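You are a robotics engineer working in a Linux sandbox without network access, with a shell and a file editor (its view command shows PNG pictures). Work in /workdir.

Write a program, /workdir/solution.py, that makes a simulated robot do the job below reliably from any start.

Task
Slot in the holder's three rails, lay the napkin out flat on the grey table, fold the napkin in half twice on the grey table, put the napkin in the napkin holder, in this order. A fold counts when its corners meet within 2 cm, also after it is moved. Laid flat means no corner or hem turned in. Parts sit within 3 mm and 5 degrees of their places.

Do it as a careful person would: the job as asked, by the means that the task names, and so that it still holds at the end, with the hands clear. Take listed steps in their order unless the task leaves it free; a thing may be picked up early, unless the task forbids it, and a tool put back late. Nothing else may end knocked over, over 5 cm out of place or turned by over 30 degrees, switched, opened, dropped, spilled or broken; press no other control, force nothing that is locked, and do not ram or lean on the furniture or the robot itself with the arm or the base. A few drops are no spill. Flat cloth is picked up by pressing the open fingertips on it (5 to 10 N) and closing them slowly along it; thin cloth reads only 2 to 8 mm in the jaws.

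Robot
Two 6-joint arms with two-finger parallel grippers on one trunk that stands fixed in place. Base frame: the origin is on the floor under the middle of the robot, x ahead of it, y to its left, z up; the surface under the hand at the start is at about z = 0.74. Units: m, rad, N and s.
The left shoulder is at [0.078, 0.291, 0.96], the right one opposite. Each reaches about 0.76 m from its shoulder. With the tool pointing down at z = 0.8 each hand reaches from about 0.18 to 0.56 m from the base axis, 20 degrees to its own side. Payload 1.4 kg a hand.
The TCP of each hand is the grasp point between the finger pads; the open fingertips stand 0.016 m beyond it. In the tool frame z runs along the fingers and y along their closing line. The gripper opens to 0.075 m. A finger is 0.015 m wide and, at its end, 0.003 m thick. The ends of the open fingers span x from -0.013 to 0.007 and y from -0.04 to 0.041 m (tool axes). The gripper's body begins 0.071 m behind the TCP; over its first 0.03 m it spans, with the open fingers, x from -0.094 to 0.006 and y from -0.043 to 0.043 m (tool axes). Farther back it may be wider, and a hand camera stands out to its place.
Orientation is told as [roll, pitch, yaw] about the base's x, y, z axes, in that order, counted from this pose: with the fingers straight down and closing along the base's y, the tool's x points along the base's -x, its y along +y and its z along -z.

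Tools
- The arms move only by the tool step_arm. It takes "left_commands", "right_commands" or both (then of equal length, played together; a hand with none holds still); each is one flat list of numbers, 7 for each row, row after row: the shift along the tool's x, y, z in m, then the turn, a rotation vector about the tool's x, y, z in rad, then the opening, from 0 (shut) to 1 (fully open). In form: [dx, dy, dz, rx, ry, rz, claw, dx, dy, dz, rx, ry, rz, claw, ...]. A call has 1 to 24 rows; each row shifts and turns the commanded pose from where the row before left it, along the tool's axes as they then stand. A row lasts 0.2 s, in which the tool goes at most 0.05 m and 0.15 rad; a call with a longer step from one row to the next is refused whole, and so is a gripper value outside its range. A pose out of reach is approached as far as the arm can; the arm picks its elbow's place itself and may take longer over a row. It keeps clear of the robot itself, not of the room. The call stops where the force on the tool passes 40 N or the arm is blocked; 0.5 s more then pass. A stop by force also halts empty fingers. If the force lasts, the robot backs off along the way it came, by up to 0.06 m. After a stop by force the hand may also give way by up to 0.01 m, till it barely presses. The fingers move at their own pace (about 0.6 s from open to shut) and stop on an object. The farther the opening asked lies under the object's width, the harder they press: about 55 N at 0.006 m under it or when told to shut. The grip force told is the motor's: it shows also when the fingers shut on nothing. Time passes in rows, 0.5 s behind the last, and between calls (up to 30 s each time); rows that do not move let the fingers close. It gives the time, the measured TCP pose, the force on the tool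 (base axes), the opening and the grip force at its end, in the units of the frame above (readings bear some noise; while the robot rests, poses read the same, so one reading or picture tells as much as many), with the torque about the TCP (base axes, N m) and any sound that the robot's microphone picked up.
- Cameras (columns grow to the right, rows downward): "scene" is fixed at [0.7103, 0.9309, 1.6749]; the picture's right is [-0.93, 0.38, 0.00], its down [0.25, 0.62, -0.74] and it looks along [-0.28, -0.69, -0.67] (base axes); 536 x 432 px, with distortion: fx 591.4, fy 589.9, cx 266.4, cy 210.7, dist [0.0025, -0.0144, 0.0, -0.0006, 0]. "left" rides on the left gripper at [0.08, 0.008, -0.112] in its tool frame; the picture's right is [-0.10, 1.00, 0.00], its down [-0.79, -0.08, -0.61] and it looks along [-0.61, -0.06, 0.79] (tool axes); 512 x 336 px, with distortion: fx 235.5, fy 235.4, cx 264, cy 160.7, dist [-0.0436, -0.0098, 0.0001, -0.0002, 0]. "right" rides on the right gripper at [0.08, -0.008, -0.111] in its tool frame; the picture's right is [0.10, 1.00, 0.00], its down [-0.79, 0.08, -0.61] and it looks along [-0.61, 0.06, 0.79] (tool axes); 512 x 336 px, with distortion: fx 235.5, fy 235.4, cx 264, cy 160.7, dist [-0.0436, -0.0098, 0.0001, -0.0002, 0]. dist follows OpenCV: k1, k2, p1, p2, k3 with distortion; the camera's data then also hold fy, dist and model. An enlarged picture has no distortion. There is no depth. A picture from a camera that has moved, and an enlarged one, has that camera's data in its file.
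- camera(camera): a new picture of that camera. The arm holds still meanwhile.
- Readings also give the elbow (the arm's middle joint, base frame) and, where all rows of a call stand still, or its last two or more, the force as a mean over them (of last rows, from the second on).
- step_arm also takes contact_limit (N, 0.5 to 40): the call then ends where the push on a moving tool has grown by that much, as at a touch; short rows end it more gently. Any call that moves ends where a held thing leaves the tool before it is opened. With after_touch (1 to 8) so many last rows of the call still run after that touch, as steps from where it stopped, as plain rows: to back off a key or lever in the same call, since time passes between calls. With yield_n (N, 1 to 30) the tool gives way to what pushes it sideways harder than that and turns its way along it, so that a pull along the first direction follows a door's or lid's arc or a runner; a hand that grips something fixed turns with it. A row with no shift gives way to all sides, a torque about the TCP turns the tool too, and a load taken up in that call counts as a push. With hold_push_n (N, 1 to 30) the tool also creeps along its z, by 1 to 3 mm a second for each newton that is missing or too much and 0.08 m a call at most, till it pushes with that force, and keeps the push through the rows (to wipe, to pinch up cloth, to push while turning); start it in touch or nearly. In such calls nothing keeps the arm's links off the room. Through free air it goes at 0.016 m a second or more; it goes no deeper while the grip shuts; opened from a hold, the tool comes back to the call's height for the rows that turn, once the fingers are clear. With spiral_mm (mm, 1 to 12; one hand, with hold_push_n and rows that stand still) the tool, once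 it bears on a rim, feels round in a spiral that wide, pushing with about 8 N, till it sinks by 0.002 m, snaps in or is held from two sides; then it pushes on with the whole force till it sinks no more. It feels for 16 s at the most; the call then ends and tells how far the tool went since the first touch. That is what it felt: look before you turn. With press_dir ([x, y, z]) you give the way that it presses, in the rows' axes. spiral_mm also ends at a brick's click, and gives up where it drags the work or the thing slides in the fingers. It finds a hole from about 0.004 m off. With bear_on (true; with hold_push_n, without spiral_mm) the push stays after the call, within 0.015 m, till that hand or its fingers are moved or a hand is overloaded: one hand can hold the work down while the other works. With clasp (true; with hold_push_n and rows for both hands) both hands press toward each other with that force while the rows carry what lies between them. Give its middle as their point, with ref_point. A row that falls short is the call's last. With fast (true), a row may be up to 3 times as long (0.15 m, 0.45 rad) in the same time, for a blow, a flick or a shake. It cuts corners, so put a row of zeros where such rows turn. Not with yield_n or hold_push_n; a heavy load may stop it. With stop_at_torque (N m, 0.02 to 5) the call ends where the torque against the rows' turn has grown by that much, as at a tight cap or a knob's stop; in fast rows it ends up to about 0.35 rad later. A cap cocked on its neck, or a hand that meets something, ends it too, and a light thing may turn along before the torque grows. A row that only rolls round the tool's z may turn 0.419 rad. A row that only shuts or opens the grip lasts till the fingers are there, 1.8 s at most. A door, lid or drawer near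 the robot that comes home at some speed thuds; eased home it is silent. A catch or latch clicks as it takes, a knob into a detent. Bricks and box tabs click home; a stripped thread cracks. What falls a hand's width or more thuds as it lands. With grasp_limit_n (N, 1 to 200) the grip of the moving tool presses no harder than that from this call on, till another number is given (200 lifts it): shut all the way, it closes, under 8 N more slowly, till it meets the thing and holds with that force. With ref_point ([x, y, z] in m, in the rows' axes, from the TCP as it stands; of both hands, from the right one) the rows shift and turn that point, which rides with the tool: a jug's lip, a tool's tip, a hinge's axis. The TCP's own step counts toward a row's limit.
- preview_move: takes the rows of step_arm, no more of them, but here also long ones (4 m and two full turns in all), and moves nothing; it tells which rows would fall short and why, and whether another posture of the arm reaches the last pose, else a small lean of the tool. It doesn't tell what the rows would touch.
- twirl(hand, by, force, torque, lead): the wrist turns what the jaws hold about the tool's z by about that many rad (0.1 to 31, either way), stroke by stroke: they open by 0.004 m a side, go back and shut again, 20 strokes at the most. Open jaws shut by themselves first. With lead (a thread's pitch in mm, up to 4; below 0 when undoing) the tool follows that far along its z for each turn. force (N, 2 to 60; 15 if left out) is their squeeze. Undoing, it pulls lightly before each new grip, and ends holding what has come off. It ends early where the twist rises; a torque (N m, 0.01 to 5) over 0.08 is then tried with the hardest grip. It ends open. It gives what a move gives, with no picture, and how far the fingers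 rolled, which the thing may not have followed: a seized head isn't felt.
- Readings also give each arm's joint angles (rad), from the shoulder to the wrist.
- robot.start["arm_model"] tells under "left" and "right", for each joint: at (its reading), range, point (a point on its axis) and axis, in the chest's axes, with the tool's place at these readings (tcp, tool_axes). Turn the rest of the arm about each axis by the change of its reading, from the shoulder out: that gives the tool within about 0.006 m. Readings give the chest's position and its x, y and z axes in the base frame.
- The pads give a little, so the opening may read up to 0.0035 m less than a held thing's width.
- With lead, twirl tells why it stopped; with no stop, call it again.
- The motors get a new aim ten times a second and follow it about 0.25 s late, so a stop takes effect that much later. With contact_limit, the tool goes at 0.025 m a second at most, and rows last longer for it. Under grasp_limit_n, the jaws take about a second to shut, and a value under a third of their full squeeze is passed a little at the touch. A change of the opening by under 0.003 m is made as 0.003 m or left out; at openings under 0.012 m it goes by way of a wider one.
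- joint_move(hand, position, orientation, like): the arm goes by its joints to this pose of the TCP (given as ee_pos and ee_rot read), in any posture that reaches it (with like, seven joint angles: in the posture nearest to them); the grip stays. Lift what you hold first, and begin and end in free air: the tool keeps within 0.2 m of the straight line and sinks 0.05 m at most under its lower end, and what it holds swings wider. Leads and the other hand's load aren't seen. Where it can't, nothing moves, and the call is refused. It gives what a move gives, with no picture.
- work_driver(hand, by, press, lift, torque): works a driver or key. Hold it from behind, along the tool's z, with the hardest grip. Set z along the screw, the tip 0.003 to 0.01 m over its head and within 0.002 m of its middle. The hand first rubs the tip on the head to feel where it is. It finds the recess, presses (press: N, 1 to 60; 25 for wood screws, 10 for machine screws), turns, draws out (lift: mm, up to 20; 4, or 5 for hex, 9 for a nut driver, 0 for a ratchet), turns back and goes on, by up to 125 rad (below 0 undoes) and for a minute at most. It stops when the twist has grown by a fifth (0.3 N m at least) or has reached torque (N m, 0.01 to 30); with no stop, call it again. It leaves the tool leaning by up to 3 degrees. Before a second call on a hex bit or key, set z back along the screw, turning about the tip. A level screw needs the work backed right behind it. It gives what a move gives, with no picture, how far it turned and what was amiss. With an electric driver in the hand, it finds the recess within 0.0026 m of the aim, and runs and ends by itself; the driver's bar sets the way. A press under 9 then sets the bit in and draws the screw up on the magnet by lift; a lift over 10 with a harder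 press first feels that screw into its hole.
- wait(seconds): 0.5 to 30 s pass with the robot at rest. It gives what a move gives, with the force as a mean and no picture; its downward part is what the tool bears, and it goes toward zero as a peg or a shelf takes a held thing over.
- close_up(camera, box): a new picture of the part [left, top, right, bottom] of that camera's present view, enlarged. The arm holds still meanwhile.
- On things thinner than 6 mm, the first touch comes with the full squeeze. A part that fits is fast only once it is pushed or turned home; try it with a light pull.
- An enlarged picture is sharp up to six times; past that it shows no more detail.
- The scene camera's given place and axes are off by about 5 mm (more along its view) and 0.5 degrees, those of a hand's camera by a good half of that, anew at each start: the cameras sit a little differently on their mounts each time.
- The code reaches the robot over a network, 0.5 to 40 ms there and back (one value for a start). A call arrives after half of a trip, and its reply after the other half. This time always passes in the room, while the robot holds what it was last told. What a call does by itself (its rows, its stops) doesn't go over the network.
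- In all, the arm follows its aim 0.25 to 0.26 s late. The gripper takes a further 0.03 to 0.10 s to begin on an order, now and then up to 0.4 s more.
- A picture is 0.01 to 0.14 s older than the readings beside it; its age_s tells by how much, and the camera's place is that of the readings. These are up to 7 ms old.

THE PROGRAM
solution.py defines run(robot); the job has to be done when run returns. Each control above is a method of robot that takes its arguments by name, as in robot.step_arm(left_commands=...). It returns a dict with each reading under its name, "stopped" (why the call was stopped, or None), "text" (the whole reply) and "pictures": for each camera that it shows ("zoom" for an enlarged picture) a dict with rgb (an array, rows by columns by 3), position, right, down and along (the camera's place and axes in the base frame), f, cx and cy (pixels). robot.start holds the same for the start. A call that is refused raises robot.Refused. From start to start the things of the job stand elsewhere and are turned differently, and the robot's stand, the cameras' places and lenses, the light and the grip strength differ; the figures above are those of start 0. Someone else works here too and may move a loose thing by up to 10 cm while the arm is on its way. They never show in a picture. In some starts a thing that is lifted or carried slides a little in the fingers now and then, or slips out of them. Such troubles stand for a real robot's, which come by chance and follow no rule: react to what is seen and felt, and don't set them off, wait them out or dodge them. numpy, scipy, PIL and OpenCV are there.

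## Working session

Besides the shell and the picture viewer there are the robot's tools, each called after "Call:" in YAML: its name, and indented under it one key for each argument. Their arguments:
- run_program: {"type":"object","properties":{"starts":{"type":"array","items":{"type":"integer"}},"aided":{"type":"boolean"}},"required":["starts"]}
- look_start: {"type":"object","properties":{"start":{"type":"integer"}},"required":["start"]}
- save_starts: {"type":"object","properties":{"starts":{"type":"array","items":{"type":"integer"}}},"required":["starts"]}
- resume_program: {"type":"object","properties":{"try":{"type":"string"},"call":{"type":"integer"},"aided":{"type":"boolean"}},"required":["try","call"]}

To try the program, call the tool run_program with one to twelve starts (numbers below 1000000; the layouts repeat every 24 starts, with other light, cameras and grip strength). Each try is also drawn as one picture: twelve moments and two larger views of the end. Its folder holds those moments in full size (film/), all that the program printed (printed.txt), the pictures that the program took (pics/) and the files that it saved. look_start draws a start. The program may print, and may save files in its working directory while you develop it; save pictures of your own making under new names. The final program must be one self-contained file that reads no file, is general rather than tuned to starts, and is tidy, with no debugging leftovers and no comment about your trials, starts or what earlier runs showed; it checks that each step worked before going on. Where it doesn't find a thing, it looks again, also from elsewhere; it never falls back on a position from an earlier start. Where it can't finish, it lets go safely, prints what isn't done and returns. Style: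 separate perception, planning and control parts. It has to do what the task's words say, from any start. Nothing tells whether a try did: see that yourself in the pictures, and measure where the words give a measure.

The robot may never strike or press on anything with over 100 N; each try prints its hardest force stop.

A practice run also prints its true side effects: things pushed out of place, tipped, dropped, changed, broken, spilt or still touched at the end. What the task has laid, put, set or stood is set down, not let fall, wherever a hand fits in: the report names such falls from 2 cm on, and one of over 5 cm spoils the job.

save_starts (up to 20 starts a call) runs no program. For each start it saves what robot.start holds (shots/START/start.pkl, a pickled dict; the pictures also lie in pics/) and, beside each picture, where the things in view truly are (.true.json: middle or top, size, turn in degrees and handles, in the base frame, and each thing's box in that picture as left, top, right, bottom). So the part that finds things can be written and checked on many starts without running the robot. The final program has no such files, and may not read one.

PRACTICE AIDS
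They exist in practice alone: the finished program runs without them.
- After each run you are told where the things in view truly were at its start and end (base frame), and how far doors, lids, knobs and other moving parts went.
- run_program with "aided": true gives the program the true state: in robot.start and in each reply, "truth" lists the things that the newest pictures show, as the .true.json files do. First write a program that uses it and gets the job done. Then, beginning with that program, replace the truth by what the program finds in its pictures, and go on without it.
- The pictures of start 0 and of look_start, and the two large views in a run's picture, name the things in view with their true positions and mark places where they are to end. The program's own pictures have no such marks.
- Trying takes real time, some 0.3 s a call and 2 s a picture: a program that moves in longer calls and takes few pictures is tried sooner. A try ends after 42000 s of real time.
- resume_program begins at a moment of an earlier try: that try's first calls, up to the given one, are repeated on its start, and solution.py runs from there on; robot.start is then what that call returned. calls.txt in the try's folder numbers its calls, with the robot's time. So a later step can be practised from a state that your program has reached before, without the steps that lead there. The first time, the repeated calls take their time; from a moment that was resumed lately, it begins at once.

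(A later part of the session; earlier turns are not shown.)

```bash
cd /workdir && cat parts/p22* parts/p26*; grep "pic.*inspect" runs/039_start58/log.txt | sed -n '7,9p';  grep "pic.*over" runs/039_start25/log.txt | sed -n '5,9p'
```

```text
# =============================================================================
# Perception: the holder
# =============================================================================

def spot_holder(view, near=None):
    """The holder's rough pose from its copper frame, and how well that shows."""
    low, high = ((0.1, -0.45), (0.9, 0.75)) if near is None else (near.p - 0.27, near.p + 0.27)
    chart = Chart(low, high, 0.004)
    copper = chart.draw(view, np.minimum(view.copper, 0.2) / 0.2, TABLE_Z + BASE_TOP)
    grid = np.moveaxis(np.indices((75, 75)), 0, -1) * chart.cell - 37 * chart.cell
    best = (-1.0, None)
    for yaw in np.radians(np.arange(-44, 45, 4)):
        ring = np.abs(grid @ rot(yaw * UP)[:2, :2]).max(axis=-1)
        frame = (ring > MIRROR_HALF) & (ring < BASE_HALF)
        around = ~frame & (ring > MIRROR_HALF - 0.02) & (ring < BASE_HALF + 0.015)
        score = cv2.filter2D(copper, -1, (frame / frame.sum() - around / around.sum()).astype(np.float32),
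                             borderType=cv2.BORDER_CONSTANT)
        index = np.unravel_index(score.argmax(), score.shape)
        if score[index] > best[0]:
            best = (float(score[index]), flat_pose(chart.point(index, TABLE_Z), yaw))
    return best[1], best[0]


def holder_edges(eye):
    """Points on the copper frame's edges as seen from eye (holder axes), their run and the copper's side."""
    points, along, toward = [], [], []
    for side in range(4):
        out, run = direction(side * np.pi / 2), direction((side + 1) * np.pi / 2)
        outer_z = 0.0022 if eye @ out > BASE_HALF else BASE_TOP - 0.0004
        grazing = eye[2] < 0.22 and 0 < eye @ out - BASE_HALF < 0.5 * eye[2]
        for half, z, sign in ((MIRROR_HALF, BASE_TOP, 1), (BASE_HALF - 0.0002, outer_z, -1))[:1 if grazing else 2]:
            for s in np.linspace(-0.094, 0.094, 40):
                points.append(half * out + s * run + z * UP)
                along.append(run)
                toward.append(sign * out)
    return np.array(points), np.array(along), np.array(toward)


def hidden_by(box, half, eye, points):
    """Which points lie behind a box (pose of its middle, half sizes) as seen from the eye."""
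    start = box.inverse() @ eye
    rays = box.inverse() @ points - start
    rays[np.abs(rays) < 1e-9] = 1e-9
    a, b = (-np.asarray(half) - start) / rays, (np.asarray(half) - start) / rays
    enter, leave = np.minimum(a, b).max(axis=1), np.maximum(a, b).min(axis=1)
    return (enter < leave) & (enter < 1) & (leave > 0)


def find_pearl(view, centre, reach):
    """The pixel of the white pearl whose middle should lie within reach of this point. None if it doesn't show."""
    sight = unit(centre - view.pose.p)
    one = unit(np.cross(sight, view.pose.R[:, 0]))
    cell, half = 0.0004, int((reach + 0.011) / 0.0004)
    grid = cell * (np.moveaxis(np.indices((2 * half + 1,) * 2), 0, -1) - half)
    points = centre + grid @ [one, np.cross(sight, one)]
    pixels = view.project(points)
    white = view.sample(view.light - 2 * np.abs(view.red - 0.03) - 2 * np.maximum(view.gold - 0.15, 0), pixels)
    radius = np.linalg.norm(grid, axis=-1)[half - 26:half + 27, half - 26:half + 27]
    inside, around = (radius < PEARL_RADIUS - 0.0003), (radius > PEARL_RADIUS) & (radius < PEARL_RADIUS + 0.0018)
    mean, square = (cv2.filter2D(image, -1, (inside / inside.sum()).astype(np.float32)) for image in (white, white ** 2))
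    score = mean - np.sqrt(np.maximum(square - mean ** 2, 0)) - cv2.filter2D(white, -1, (around / around.sum()).astype(np.float32))
    score[(np.linalg.norm(grid, axis=-1) > reach) | ~view.shows(pixels, 12)] = -1
    best = np.unravel_index(score.argmax(), score.shape)
    DEBUG['pearl'] = score[best]  #DEV
    return pixels[best] if score[best] > 0.2 else None


def fit_holder(view, guess, slack, reaches=(14, 7, 3, 2), rails=(), pearls=()):
    """Refines the holder's pose on the frame's edges, and on these pearls (holder axes), of which one must show.

    Gives it, the count of points that agree, and its covariance."""
    points, along, toward = holder_edges(guess.inverse() @ view.pose.p)
    clear = np.ones(len(points), bool)
    for pearl in PEARLS:
        clear &= ~hidden_by(guess @ Pose(at_height(pearl, 0.03)), (0.014, 0.014, 0.022), view.pose.p, guess @ points)
    for rail in rails:
        clear &= ~hidden_by(rail, RAIL_HALF + 0.002, view.pose.p, guess @ points)
    points, along, toward = points[clear], along[clear], toward[clear]
    blocked = cv2.dilate((view.fingers | (view.purple > 0.12)).astype(np.uint8), np.ones((7, 7), np.uint8))
    copper, frame, anchor = view.copper, guess, (np.zeros((0, 3)), np.zeros((0, 2)), np.zeros((0, 2)))
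    if len(pearls):
        pixels = [find_pearl(view, guess @ pearl, 0.018) for pearl in pearls]
        shown = [(pearl, pixel) for pearl, pixel in zip(pearls, pixels) if pixel is not None]
        if not shown:
            return guess, 0, None
        frame = guess.shifted(np.median([view.on_level(pixel, (guess @ pearl)[2]) - guess @ pearl for pearl, pixel in shown], axis=0))
        anchor = [np.repeat(column, 120 // len(shown), axis=0) for column in zip(*shown)] + [np.tile(np.eye(2), (60, 1))]
        DEBUG['pearls'] = shown  #DEV
    for reach in reaches:
        found, normal, good = find_steps(view, copper, frame @ points, along @ frame.R.T, toward @ frame.R.T,
                                         reach, 0.06)
        good &= view.sample(blocked, found) == 0
        if good.sum() < 15:
            return frame, 0, None
        rows = [np.vstack(parts) for parts in zip((points[good], found[good], normal[good]), anchor)]
        frame, errors, spread = fit_edges(view, frame, *rows, guess, slack, view.pose.p, max(0.25 * reach, 0.7))
    DEBUG['holder'] = (rows[1], errors, rows[0])  #DEV
    return frame, int((np.abs(errors[:good.sum()]) < 0.8).sum()), spread


# =============================================================================
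# Perception: the rails
# =============================================================================

def standing_score(layers, cell):
    """How well each point of a plan is the middle of a rail's gold top that runs along the rows."""
    brass, gold, seen = (cv2.blur(layer, (3, 1)) for layer in layers)
    length, aside = round(RAIL_LENGTH / cell), round(0.01 / cell)
    ridge = np.clip((brass - np.maximum(np.roll(brass, aside, axis=1), np.roll(brass, -aside, axis=1))) / 0.25, 0, 1)
    ridge = np.where(seen > 0.99, ridge, 0.4).astype(np.float32)
    beyond = cv2.blur(ridge, (1, 7))
    score = cv2.blur(ridge, (1, length)) - 0.1 * sum(np.roll(beyond, side * (length // 2 + 6), axis=0) for side in (-1, 1))
    return score * (cv2.blur(gold * seen, (1, length)) > 0.1)


def lying_score(layers, cell):
    """The same for a rail on its side: a bright band of stones with a gold cap at each end."""
    brass, gold, seen = layers
    length, cap, aside = round(0.18 / cell), round(0.098 / cell), round(0.017 / cell)
    light, gold, seen = cv2.blur(brass - gold, (3, 1)), cv2.blur(gold, (aside - 1, 1)), cv2.blur(seen, (2 * aside + 1, 1)) > 0.99
    ridge = cv2.erode(light, np.ones((1, 5), np.uint8)) - np.maximum(np.roll(light, aside, axis=1), np.roll(light, -aside, axis=1))
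    stones = np.where(seen, np.clip(ridge / 0.05, 0, 1) * (gold < 0.2), 0.4).astype(np.float32)
    caps = np.where(seen, np.clip(gold / 0.4, 0, 1), 0.3)
    return 0.5 * cv2.blur(stones, (1, length)) + 0.25 * (np.roll(caps, cap, axis=0) + np.roll(caps, -cap, axis=0))


def spot_rails(view, middle, floor, half, reach=0.35):
    """Scores and rough poses of the rails that stand (or, with LYING_HALF, lie) on a floor near a point, best first."""
    chart = Chart(middle - reach, middle + reach, 0.002)
    points = chart.points(floor + 2 * half[2])
    pixels = view.project(points)
    ahead = (points - view.pose.p) @ view.pose.R[:, 2] > 0.6 * np.linalg.norm(points - view.pose.p, axis=-1)
    known = ahead & view.shows(pixels, 2) & (view.sample(view.fingers, pixels) == 0)
    layers = np.dstack([view.sample(view.brass, pixels), view.sample(view.gold, pixels), known])
    peaks = []
    for degrees in np.arange(0, 180, 1.5):
        turn = cv2.getRotationMatrix2D(tuple((np.array(chart.shape[::-1]) - 1) / 2), degrees, 1.0)
        turned = cv2.split(cv2.blur(cv2.warpAffine(layers, turn, chart.shape[::-1]), (1, 5)))
        score = (standing_score if half is RAIL_HALF else lying_score)(turned, chart.cell)
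        back = cv2.invertAffineTransform(turn)
        for row, column in np.argwhere((score > 0.55) & (score == cv2.dilate(score, np.ones((31, 7), np.uint8)))):
            centre = chart.point((back @ [column, row, 1.0])[::-1], floor + half[2])
            peaks.append((score[row, column], flat_pose(centre, heading(back[::-1, 1]))))
    rails = []
    for score, rail in sorted(peaks, key=lambda peak: -peak[0]):
        if not any((np.abs(other.inverse() @ rail.p)[:2] < [0.2, 1.8 * half[1]]).all() for _, other in rails):
            rails.append((score, rail))
    return rails


def find_rail_ends(view, rail, half, reach):
    """How far the rail lies along its length from this pose, by those of its ends that show. None if neither does."""
    shifts = np.arange(-reach, reach, 0.0003)
    eye, found = (rail.inverse() @ view.pose.p)[0], []
    for end in (-1, 1):
        rise, shown = np.zeros(len(shifts)), np.ones(len(shifts), bool)
        for level in ((1, -1) if end * eye > half[0] + 0.012 else (1,)):
            edge = np.linspace(half * [end, -0.5, level], half * [end, 0.5, level], 5) + shifts[:, None, None] * [1, 0, 0]
            pixels = view.project(rail @ edge)
            inward = view.project(rail @ (edge - [end * 1e-3, 0, 0])) - pixels
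            inward /= np.linalg.norm(inward, axis=-1, keepdims=True)
            rise += np.max([sum(sign * view.sample(image, pixels + sign * step * inward).mean(axis=1)
                                for sign in (1, -1) for step in (1.0, 2.0, 3.0)) / 3
                            for image in (view.gold, 0.4 * view.brass)], axis=0)
            shown &= (view.shows(pixels, 4) & (view.sample(view.fingers, pixels) == 0)).all(axis=1)
        best = (rise * shown).argmax()
        if rise[best] > 0.14 and 2 < best < len(shifts) - 3 and shown[best - 3:best + 4].all():
            found.append((rise[best], shifts[best]))
    if len(found) == 2 and abs(found[0][1] - found[1][1]) < 0.008:
        return (found[0][1] + found[1][1]) / 2
    return max(found)[1] if found else None


def find_rail_edges(view, rail, half, reach):
    """Points on the long edges of a rail's top, the pixels found for them, their normals, which show and which count."""
    model = np.vstack([np.linspace(half * [-0.97, 0.92 * side, 1], half * [0.97, 0.92 * side, 1], 70) for side in (-1, 1)])
    toward = -np.sign(model) * [0, 1, 0] @ rail.R.T
    gold, brass = (find_steps(view, image, rail @ model, rail.R[:, 0], toward, reach, 0.1) for image in (view.gold, view.brass))
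    pixels = view.project(rail @ model)
    shown = view.shows(pixels, 4) & (view.sample(view.fingers, pixels) == 0)
    return model, np.where(gold[2][:, None], gold[0], brass[0]), gold[1], shown, shown & (gold[2] | brass[2])


def fit_rail(view, guess, slack, half=RAIL_HALF, reaches=(8, 4, 2)):
    """Refines a rail's pose on the edges of its top and on its ends. slack is in the rail's axes. None if it isn't there."""
    local, rail = view.placed(guess.inverse() @ view.pose), Pose()
    for reach in reaches:
        model, found, normal, shown, good = find_rail_edges(local, rail, half, reach)
        if good.sum() < 10:
            return None
        start = Pose([rail.p[0], 0.0, 0.0])
        rail, errors, _ = fit_edges(local, rail, model[good], found[good], normal[good], start, np.r_[1e-5, slack[1:]],
                                    start @ model[shown].mean(axis=0), max(0.25 * reach, 0.7))
        shift = find_rail_ends(local, rail, half, 2 * slack[0]) if slack[0] else 0.0
        if shift is None:
            return None
        rail = rail.shifted(shift * rail.R[:, 0])
    DEBUG['rail'] = (found[good], errors, (np.abs(errors) < 1.8).sum() / shown.sum())  #DEV
    return guess @ rail if (np.abs(errors) < 1.8).sum() > 0.55 * shown.sum() else None


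def rail_offsets(view, rail):
    """How far aside each half of what is in view of a rail shows from this pose. nan for a half that doesn't show there."""
    model, found, normal, shown, good = find_rail_edges(view, rail, RAIL_HALF, 3)
    aside = (rail.inverse() @ view.on_level(found, (rail @ model)[0, 2]) - model)[:, 1].reshape(2, -1)
    both = good.reshape(2, -1).all(axis=0) & (np.abs(aside[0] - aside[1]) < 0.004)
    return np.array([np.median(aside[:, half[both[half]]].mean(axis=0)) if both[half].sum() > 0.3 * len(half) else np.nan
                     for half in np.array_split(np.flatnonzero(shown.reshape(2, -1).all(axis=0)), 2)])


def is_seated(view, place):
    """Whether a rail shows at this place. The more aslant the view, the more an error in height shows as one aside."""
    eye = place.inverse() @ view.pose.p
    return bool((np.abs(rail_offsets(view, place)) < 0.0025 + 0.004 * abs(eye[1]) / eye[2]).all())
  pic 40 left inspect
  pic 41 left inspect
  pic 45 left inspect
  pic 37 left over
  pic 38 left over
  pic 45 left over
  pic 46 left over
  pic 53 left over
```

```bash
cd /workdir && ls && wc -l parts/* && cat exp.py && cat build.py
```

```text
an1.py
an10.py
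an11.py
an12.py
an13.py
an14.py
an2.py
an3.py
an4.py
an5.py
an6.py
an7.py
an8.py
an9.py
build.py
coll.pkl
crop.py
e1.py
e2.py
ed.py
err.pkl
err2.pkl
exp.py
expc.py
grid.py
lg.sh
lib.py
lying.pkl
mock.py
parts
pics
pin.py
plan.py
rt.py
runs
sheet.py
shots
solution.py
st.py
start0
t1.py
t10.py
t11.py
t12.py
t13.py
t14.py
t15.py
t16.py
t17.py
t18.py
t19.py
t2.py
t20.py
t3.py
t4.py
t5.py
t6.py
t7.py
t8.py
t9.py
view
zc.py
    18 parts/base0.py
    93 parts/dev.py
    34 parts/p00_head.py
    59 parts/p05_dev.py
    91 parts/p10_geometry.py
   180 parts/p20_view.py
   100 parts/p22_holder.py
    93 parts/p24_calibration.py
   116 parts/p26_rails.py
   105 parts/p30_napkin.py
    62 parts/p32_sheet.py
   102 parts/p40_kin.py
    89 parts/p42_poses.py
   134 parts/p44_grips.py
    97 parts/p46_slots.py
   239 parts/p60_control.py
   135 parts/p70_job.py
   119 parts/p72_cloth.py
   140 parts/p74_spread.py
   229 parts/p76_rails.py
   134 parts/p78_fold.py
    37 parts/p90_run.py
  2406 total
def run(robot):
    DEV['limit']=6600; DEV['truth']=robot.start.get('truth'); b=Bench(Counted(robot)); k=start_number(); DEV['variant']=(k//24)%3; DEV['rounds']=10
    def judge(b,sheet,layers):
        DEV['peep']=False
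        if layers>1:
            DEV['tag']=f'surveyL{layers:.0f}'; b.survey(sheet.frame.p); napkin_truth('surveyed'); return True
        t=truth('napkin')
        if not t: return False
        c=corners_true(); sides=np.linalg.norm(c-np.roll(c,1,0),axis=1)
        late=DEV['round']>=9 or time.time()-DEV['t0']>4200
        return t[0]['lies_open']>=(.9 if late else .96) and sides.min()>(.29 if late else .317)
    DEV['judge']=judge
    try:
        b.find_holder(); checkpoint(b,'cal'); RailFitter(b).fit_all(); checkpoint(b,'rails')
        f=Folder(b); q=f.fold_twice(Spreader(b).lay_flat())
        if q is not None: log('DONE',f.put_in_holder(q))
    except KeyboardInterrupt: log('watchdog')
    except Halt as e: log('HALT',e)
    except Exception:
        import traceback; log('ERROR',traceback.format_exc())
import sys,glob,re
src=''.join(open(f).read() for f in sorted(glob.glob('/workdir/parts/p[0-9]*.py')))
if len(sys.argv)>1 and sys.argv[1]!='final':
    for a in sys.argv[1:]: src+='\n'+open(a).read()
else:
    src=''.join(l for l in src.splitlines(True) if not l.rstrip().endswith('#DEV'))
open('/workdir/solution.py','w').write(src); compile(src,'solution.py','exec'); print(len(src.splitlines()),'lines')
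```

```bash
cd /workdir && cat parts/p00* parts/p10* parts/p20*
```

```text
"""Builds the napkin holder, spreads the napkin, folds it twice and puts it in the holder."""

import copy

import cv2
import numpy as np
from scipy import ndimage
from scipy.spatial.transform import Rotation

HANDS = ("left", "right")
TABLE_Z = 0.74
NEAREST_X = 0.21
STAND_FRONT, STAND_Z, STAND_HALF = 0.16, 0.82, 0.03

# The holder, measured from the middle of its underside.
BASE_HALF, BASE_TOP = 0.127, 0.008
MIRROR_HALF = 0.104
POST_AT, POST_HALF, POST_TOP = 0.115, 0.010, 0.038
CHEEK_TOP = 0.0275
PEARL_Z, PEARL_RADIUS = 0.0445, 0.007
PEARLS = np.array([[x, y, PEARL_Z] for x in (-POST_AT, POST_AT) for y in (-POST_AT, POST_AT)])

RAIL_LENGTH, RAIL_WIDTH, RAIL_HEIGHT = 0.208, 0.012, 0.024
RAIL_HALF = np.array([RAIL_LENGTH, RAIL_WIDTH, RAIL_HEIGHT]) / 2
LYING_HALF = RAIL_HALF[[0, 2, 1]]
DEBUG = {}  #DEV

JAW_TRAVEL = 0.075
FINGERTIP = np.array([-0.003, 0.0, 0.016])
FINGER_SHAPE = ((0.005, 0, 0.016), (0.005, 0.003, 0.016), (-0.010, 0, 0.016), (0.015, 0.016, -0.05),
                (0.017, 0.019, -0.069), (-0.05, 0, -0.069), (0.0, 0.019, -0.075))

NAPKIN_SIDE = 0.33
SPREAD, HALVED, QUARTERED = (NAPKIN_SIDE / np.array(parts) for parts in ((2, 2), (2, 4), (4, 4)))


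# =============================================================================
# Geometry
# =============================================================================

UP = np.array([0.0, 0.0, 1.0])
FINGERS_DOWN = np.diag([-1.0, 1.0, -1.0])


def unit(v):
    v = np.asarray(v, float)
    return v / max(np.linalg.norm(v), 1e-12)


def norm(v):
    return float(np.linalg.norm(v))


def rot(vector):
    return cv2.Rodrigues(np.asarray(vector, float).reshape(3, 1))[0]


def rotvec(matrix):
    sine = np.array([matrix[2, 1] - matrix[1, 2], matrix[0, 2] - matrix[2, 0], matrix[1, 0] - matrix[0, 1]]) / 2
    angle = np.arctan2(norm(sine), (np.trace(matrix) - 1) / 2)
    return unit(sine) * angle if angle < 3 else Rotation.from_matrix(matrix).as_rotvec()


def heading(v):
    return float(np.arctan2(v[1], v[0]))


def direction(angle):
    return np.array([np.cos(angle), np.sin(angle), 0.0])


def wrap(angle, period=2 * np.pi):
    return (angle + period / 2) % period - period / 2


def at_height(point, z):
    return np.array([point[0], point[1], z], float)


class Pose:
    """A rigid frame: origin p and axes R (columns)."""

    def __init__(self, p=(0.0, 0.0, 0.0), R=None):
        self.p = np.array(p, float)
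        self.R = np.eye(3) if R is None else np.array(R, float)

    def __matmul__(self, other):
        if isinstance(other, Pose):
            return Pose(self.R @ other.p + self.p, self.R @ other.R)
        return np.asarray(other, float) @ self.R.T + self.p

    def inverse(self):
        return Pose(-self.R.T @ self.p, self.R.T)

    def shifted(self, shift):
        return Pose(self.p + shift, self.R)

    def turned(self, vector, pivot=None):
        pivot = self.p if pivot is None else pivot
        turn = rot(vector)
        return Pose(pivot + turn @ (self.p - pivot), turn @ self.R)

    def toward(self, other, part):
        return Pose(self.p + part * (other.p - self.p), self.R @ rot(part * rotvec(self.R.T @ other.R)))

    def error_to(self, other):
        """The shift and the turn, in base axes, that lead to another frame."""
        return np.r_[other.p - self.p, rotvec(other.R @ self.R.T)]

    def gap(self, other):
        """Distance and angle to another frame."""
        return norm(other.p - self.p), norm(rotvec(self.R.T @ other.R))

    @property
    def yaw(self):
        return heading(self.R[:, 0])


def flat_pose(point, yaw):
    return Pose(point, rot(yaw * UP))


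def tool_axes(yaw, lean=(0.0, 0.0)):
    """Fingers down and turned by yaw, then leaning toward the level vector lean by its length."""
    return rot([lean[1], -lean[0], 0.0]) @ rot(yaw * UP) @ FINGERS_DOWN


# =============================================================================
# Perception: pictures and colours
# =============================================================================

class View:
    """A picture with its camera model. grey is the table's colour in that camera."""

    def __init__(self, picture, grey=None):
        self.rgb = picture["rgb"]
        axes = np.array([picture["right"], picture["down"], picture["along"]], float).T
        self.pose = Pose(picture["position"], Rotation.from_matrix(axes).as_matrix())
        self.focal = np.array([picture["f"], picture.get("fy", picture["f"])], float)
        self.centre = np.array([picture["cx"], picture["cy"]], float)
        self.dist = np.array(picture.get("dist", np.zeros(5)), float)
        self.size = np.array(self.rgb.shape[1::-1])
        logs = np.log(cv2.GaussianBlur(self.rgb.astype(np.float32), (0, 0), 0.6) + 8)
        red, blue = logs[..., 0] - logs[..., 1], logs[..., 2] - logs[..., 1]
        self.light = logs[..., 1]
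        self.grey = self.table_colour(red, blue) if grey is None else grey
        self.red, self.blue = red - np.float32(self.grey[0]), blue - np.float32(self.grey[1])
        self.light = self.light - np.float32(self.grey[2])
        self.fingers = np.zeros(self.light.shape, bool)

    def mark_fingers(self, tool, width):
        """Marks what the gripper that carries the camera hides."""
        parts = [[[0.018, y, z] for y in np.linspace(-0.052, 0.052, 5) for z in (-0.067, -0.1)]]
        parts += [[[x, side * (width / 2 + y), z] for x, y, z in FINGER_SHAPE] for side in (-1, 1)]
        parts = [parts[0], parts[1] + parts[2]] if width < 0.02 else parts
        mask = np.zeros(self.light.shape, np.uint8)
        for part in parts:
            cv2.fillConvexPoly(mask, cv2.convexHull(self.project(tool @ part).astype(np.int32)), 1)
        margin = 2 * int(0.022 * self.focal[0]) + 1
        self.fingers = cv2.dilate(mask, cv2.getStructuringElement(cv2.MORPH_ELLIPSE, (margin, margin))) > 0

    def mark_balls(self, balls):
        """Marks what balls, rows of x, y, z and radius, may hide."""
        mask = self.fingers.astype(np.uint8)
        for centre, radius in zip(balls[:, :3], balls[:, 3] + 0.018):
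            depth = (centre - self.pose.p) @ self.pose.R[:, 2]
            if depth > 0.5 * norm(centre - self.pose.p):
                cv2.circle(mask, tuple(int(v) for v in self.project(centre)), int(self.focal[0] * radius / depth), 1, -1)
        self.fingers = mask > 0

    def table_colour(self, red, blue):
        """The commonest colour where the table in front of the robot must lie."""
        x, y = np.meshgrid(np.linspace(0.28, 0.72, 45), np.linspace(-0.55, 0.55, 110))
        pixels = self.project(np.c_[x.ravel(), y.ravel(), np.full(x.size, TABLE_Z)])
        u, v = np.round(pixels[self.shows(pixels)]).astype(int).T
        colours = np.c_[red[v, u], blue[v, u], self.light[v, u]]
        colours = colours[(np.abs(colours[:, :2]).max(axis=1) < 0.25) & (colours[:, 2] > 4.45)
                          & (self.rgb[v, u].max(axis=1) < 245)]
        if len(colours) < 20:
            return np.array([0.0, 0.0, 5.0])
        trials = colours[::max(1, len(colours) // 150)]
        near = np.abs(trials[:, None, :2] - colours[None, :, :2]).max(axis=2) < 0.02
        return np.median(colours[near[near.sum(axis=1).argmax()]], axis=0)

    def placed(self, pose):
        """The same picture, taken to be seen from another camera pose."""
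        other = copy.copy(self)
        other.pose = pose
        return other

    def project(self, points):
        local = (np.asarray(points, float) - self.pose.p) @ self.pose.R
        x, y = (local[..., i] / np.maximum(local[..., 2], 1e-4) for i in (0, 1))
        k1, k2, p1, p2 = self.dist[:4]
        r2 = np.minimum(x * x + y * y, 2.2)
        scale = 1 + k1 * r2 + k2 * r2 * r2
        bent = np.stack([x * scale + 2 * p1 * x * y + p2 * (r2 + 2 * x * x),
                         y * scale + 2 * p2 * x * y + p1 * (r2 + 2 * y * y)], axis=-1)
        return np.clip(bent * self.focal + self.centre, -1e4, 1e4)

    def rays(self, pixels):
        bent = (np.asarray(pixels, float) - self.centre) / self.focal
        straight = bent
        for _ in range(6):
            r2 = (straight ** 2).sum(axis=-1, keepdims=True)
            straight = bent / (1 + self.dist[0] * r2 + self.dist[1] * r2 * r2)
        return np.concatenate([straight, np.ones_like(straight[..., :1])], axis=-1) @ self.pose.R.T

    def on_level(self, pixels, z):
        rays = self.rays(pixels)
        return self.pose.p + rays * ((z - self.pose.p[2]) / np.minimum(rays[..., 2:], -1e-3))

    def shows(self, pixels, margin=1):
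        return ((pixels >= margin) & (pixels <= self.size - 1 - margin)).all(axis=-1)

    def sample(self, image, pixels):
        """Values of an image of this view at the pixels; 0 outside."""
        pixels = np.asarray(pixels, np.float32)
        grid = pixels if pixels.ndim == 3 else pixels.reshape(-1, 1, 2)
        values = cv2.remap(image.astype(np.float32, copy=False), grid, None, cv2.INTER_LINEAR)
        return values.reshape(pixels.shape[:-1])

    @property
    def purple(self):
        return np.minimum(self.red, self.blue * 1.3)

    @property
    def gold(self):
        return np.maximum(-self.blue - 0.5 * np.maximum(self.red, 0), 0) * (self.red > -0.08)

    @property
    def brass(self):
        """High on a rail's top, whether that shows gold or glares white."""
        return self.gold + self.light

    @property
    def glitter(self):
        return cv2.GaussianBlur(np.abs(self.light - cv2.GaussianBlur(self.light, (0, 0), 1.6)), (0, 0), 1.2)

    @property
    def copper(self):
        return np.clip(self.red, -0.05, 0.3) * (self.blue < 0.1) * (self.blue > -0.4) * np.minimum(np.exp(self.light + 0.7), 1)


class Chart:
    """A level grid over the table: rows along x, columns along y."""

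    def __init__(self, low, high, cell):
        self.low, self.cell = np.array(low[:2], float), cell
        self.shape = tuple(np.ceil((np.array(high[:2]) - self.low) / cell).astype(int) + 1)

    def points(self, z):
        return self.point(np.moveaxis(np.indices(self.shape), 0, -1), z)

    def point(self, index, z):
        xy = self.low + self.cell * np.asarray(index, float)
        return np.concatenate([xy, np.full_like(xy[..., :1], z)], axis=-1)

    def index(self, points):
        return (np.asarray(points, float)[..., :2] - self.low) / self.cell

    def draw(self, view, image, z):
        return view.sample(image, view.project(self.points(z)))


def find_steps(view, image, points, along, toward, reach, least):
    """Looks across model edges for the image's rise in the direction toward.

    Gives the pixels found, the edges' normals in the picture, and which of them count."""
    pixels = view.project(points)
    tangent = view.project(points + 1e-3 * along) - pixels
    tangent /= np.maximum(np.linalg.norm(tangent, axis=1, keepdims=True), 1e-9)
    normal = tangent[:, ::-1] * [1, -1]
    normal *= np.where(((view.project(points + 1e-3 * toward) - pixels) * normal).sum(axis=1) < 0, -1, 1)[:, None]
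    offsets = np.arange(-reach - 3, reach + 3.01, 0.5)
    lines = pixels[:, None] + offsets[None, :, None] * normal[:, None]
    profile = sum(view.sample(image, lines + side * tangent[:, None]) for side in (-1.5, 0, 1.5)) / 3
    rise = ndimage.gaussian_filter1d(profile, 2.0, axis=1, order=1)[:, 5:-5] * 6
    best = (rise * (1 - 0.3 * (offsets[5:-5] / (reach + 1)) ** 2))[:, 1:-1].argmax(axis=1) + 1
    before, peak, after = (rise[np.arange(len(best)), best + i] for i in (-1, 0, 1))
    fine = np.clip(0.5 * (before - after) / np.minimum(before - 2 * peak + after, -1e-6), -1, 1)
    found = pixels + (offsets[5:-5][best] + 0.5 * fine)[:, None] * normal
    return found, normal, view.shows(found, 4) & view.shows(pixels, 4) & (peak > least)


def fit_edges(view, frame, points, found, normal, guess, slack, pivot, scale):
    """Moves a frame so that its points fall on the edges found.

    slack tells how far it may well be from the guess (shift, then turn about the pivot).
    Gives the frame, the errors in pixels and the fit's covariance for errors of one pixel."""
    def pose_of(v):
        return guess.turned(v[3:], pivot).shifted(v[:3])

    def misfit(v):
        return ((view.project(pose_of(v) @ points) - found) * normal).sum(axis=1)

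    turn = rotvec(frame.R @ guess.R.T)
    v = np.r_[frame.p - guess.turned(turn, pivot).p, turn]
    for _ in range(6):
        errors = misfit(v)
        slopes = np.array([(misfit(v + 1e-5 * axis) - errors) / 1e-5 for axis in np.eye(6)]).T
        weights = 1 / (1 + (errors / scale) ** 2) ** 2 / max(scale, 1.0) ** 2
        normal_matrix = slopes.T @ (weights[:, None] * slopes) + np.diag(1 / np.square(slack))
        v = v - np.linalg.solve(normal_matrix, slopes.T @ (weights * errors) + v / np.square(slack))
    return pose_of(v), misfit(v), np.linalg.inv(normal_matrix)
```

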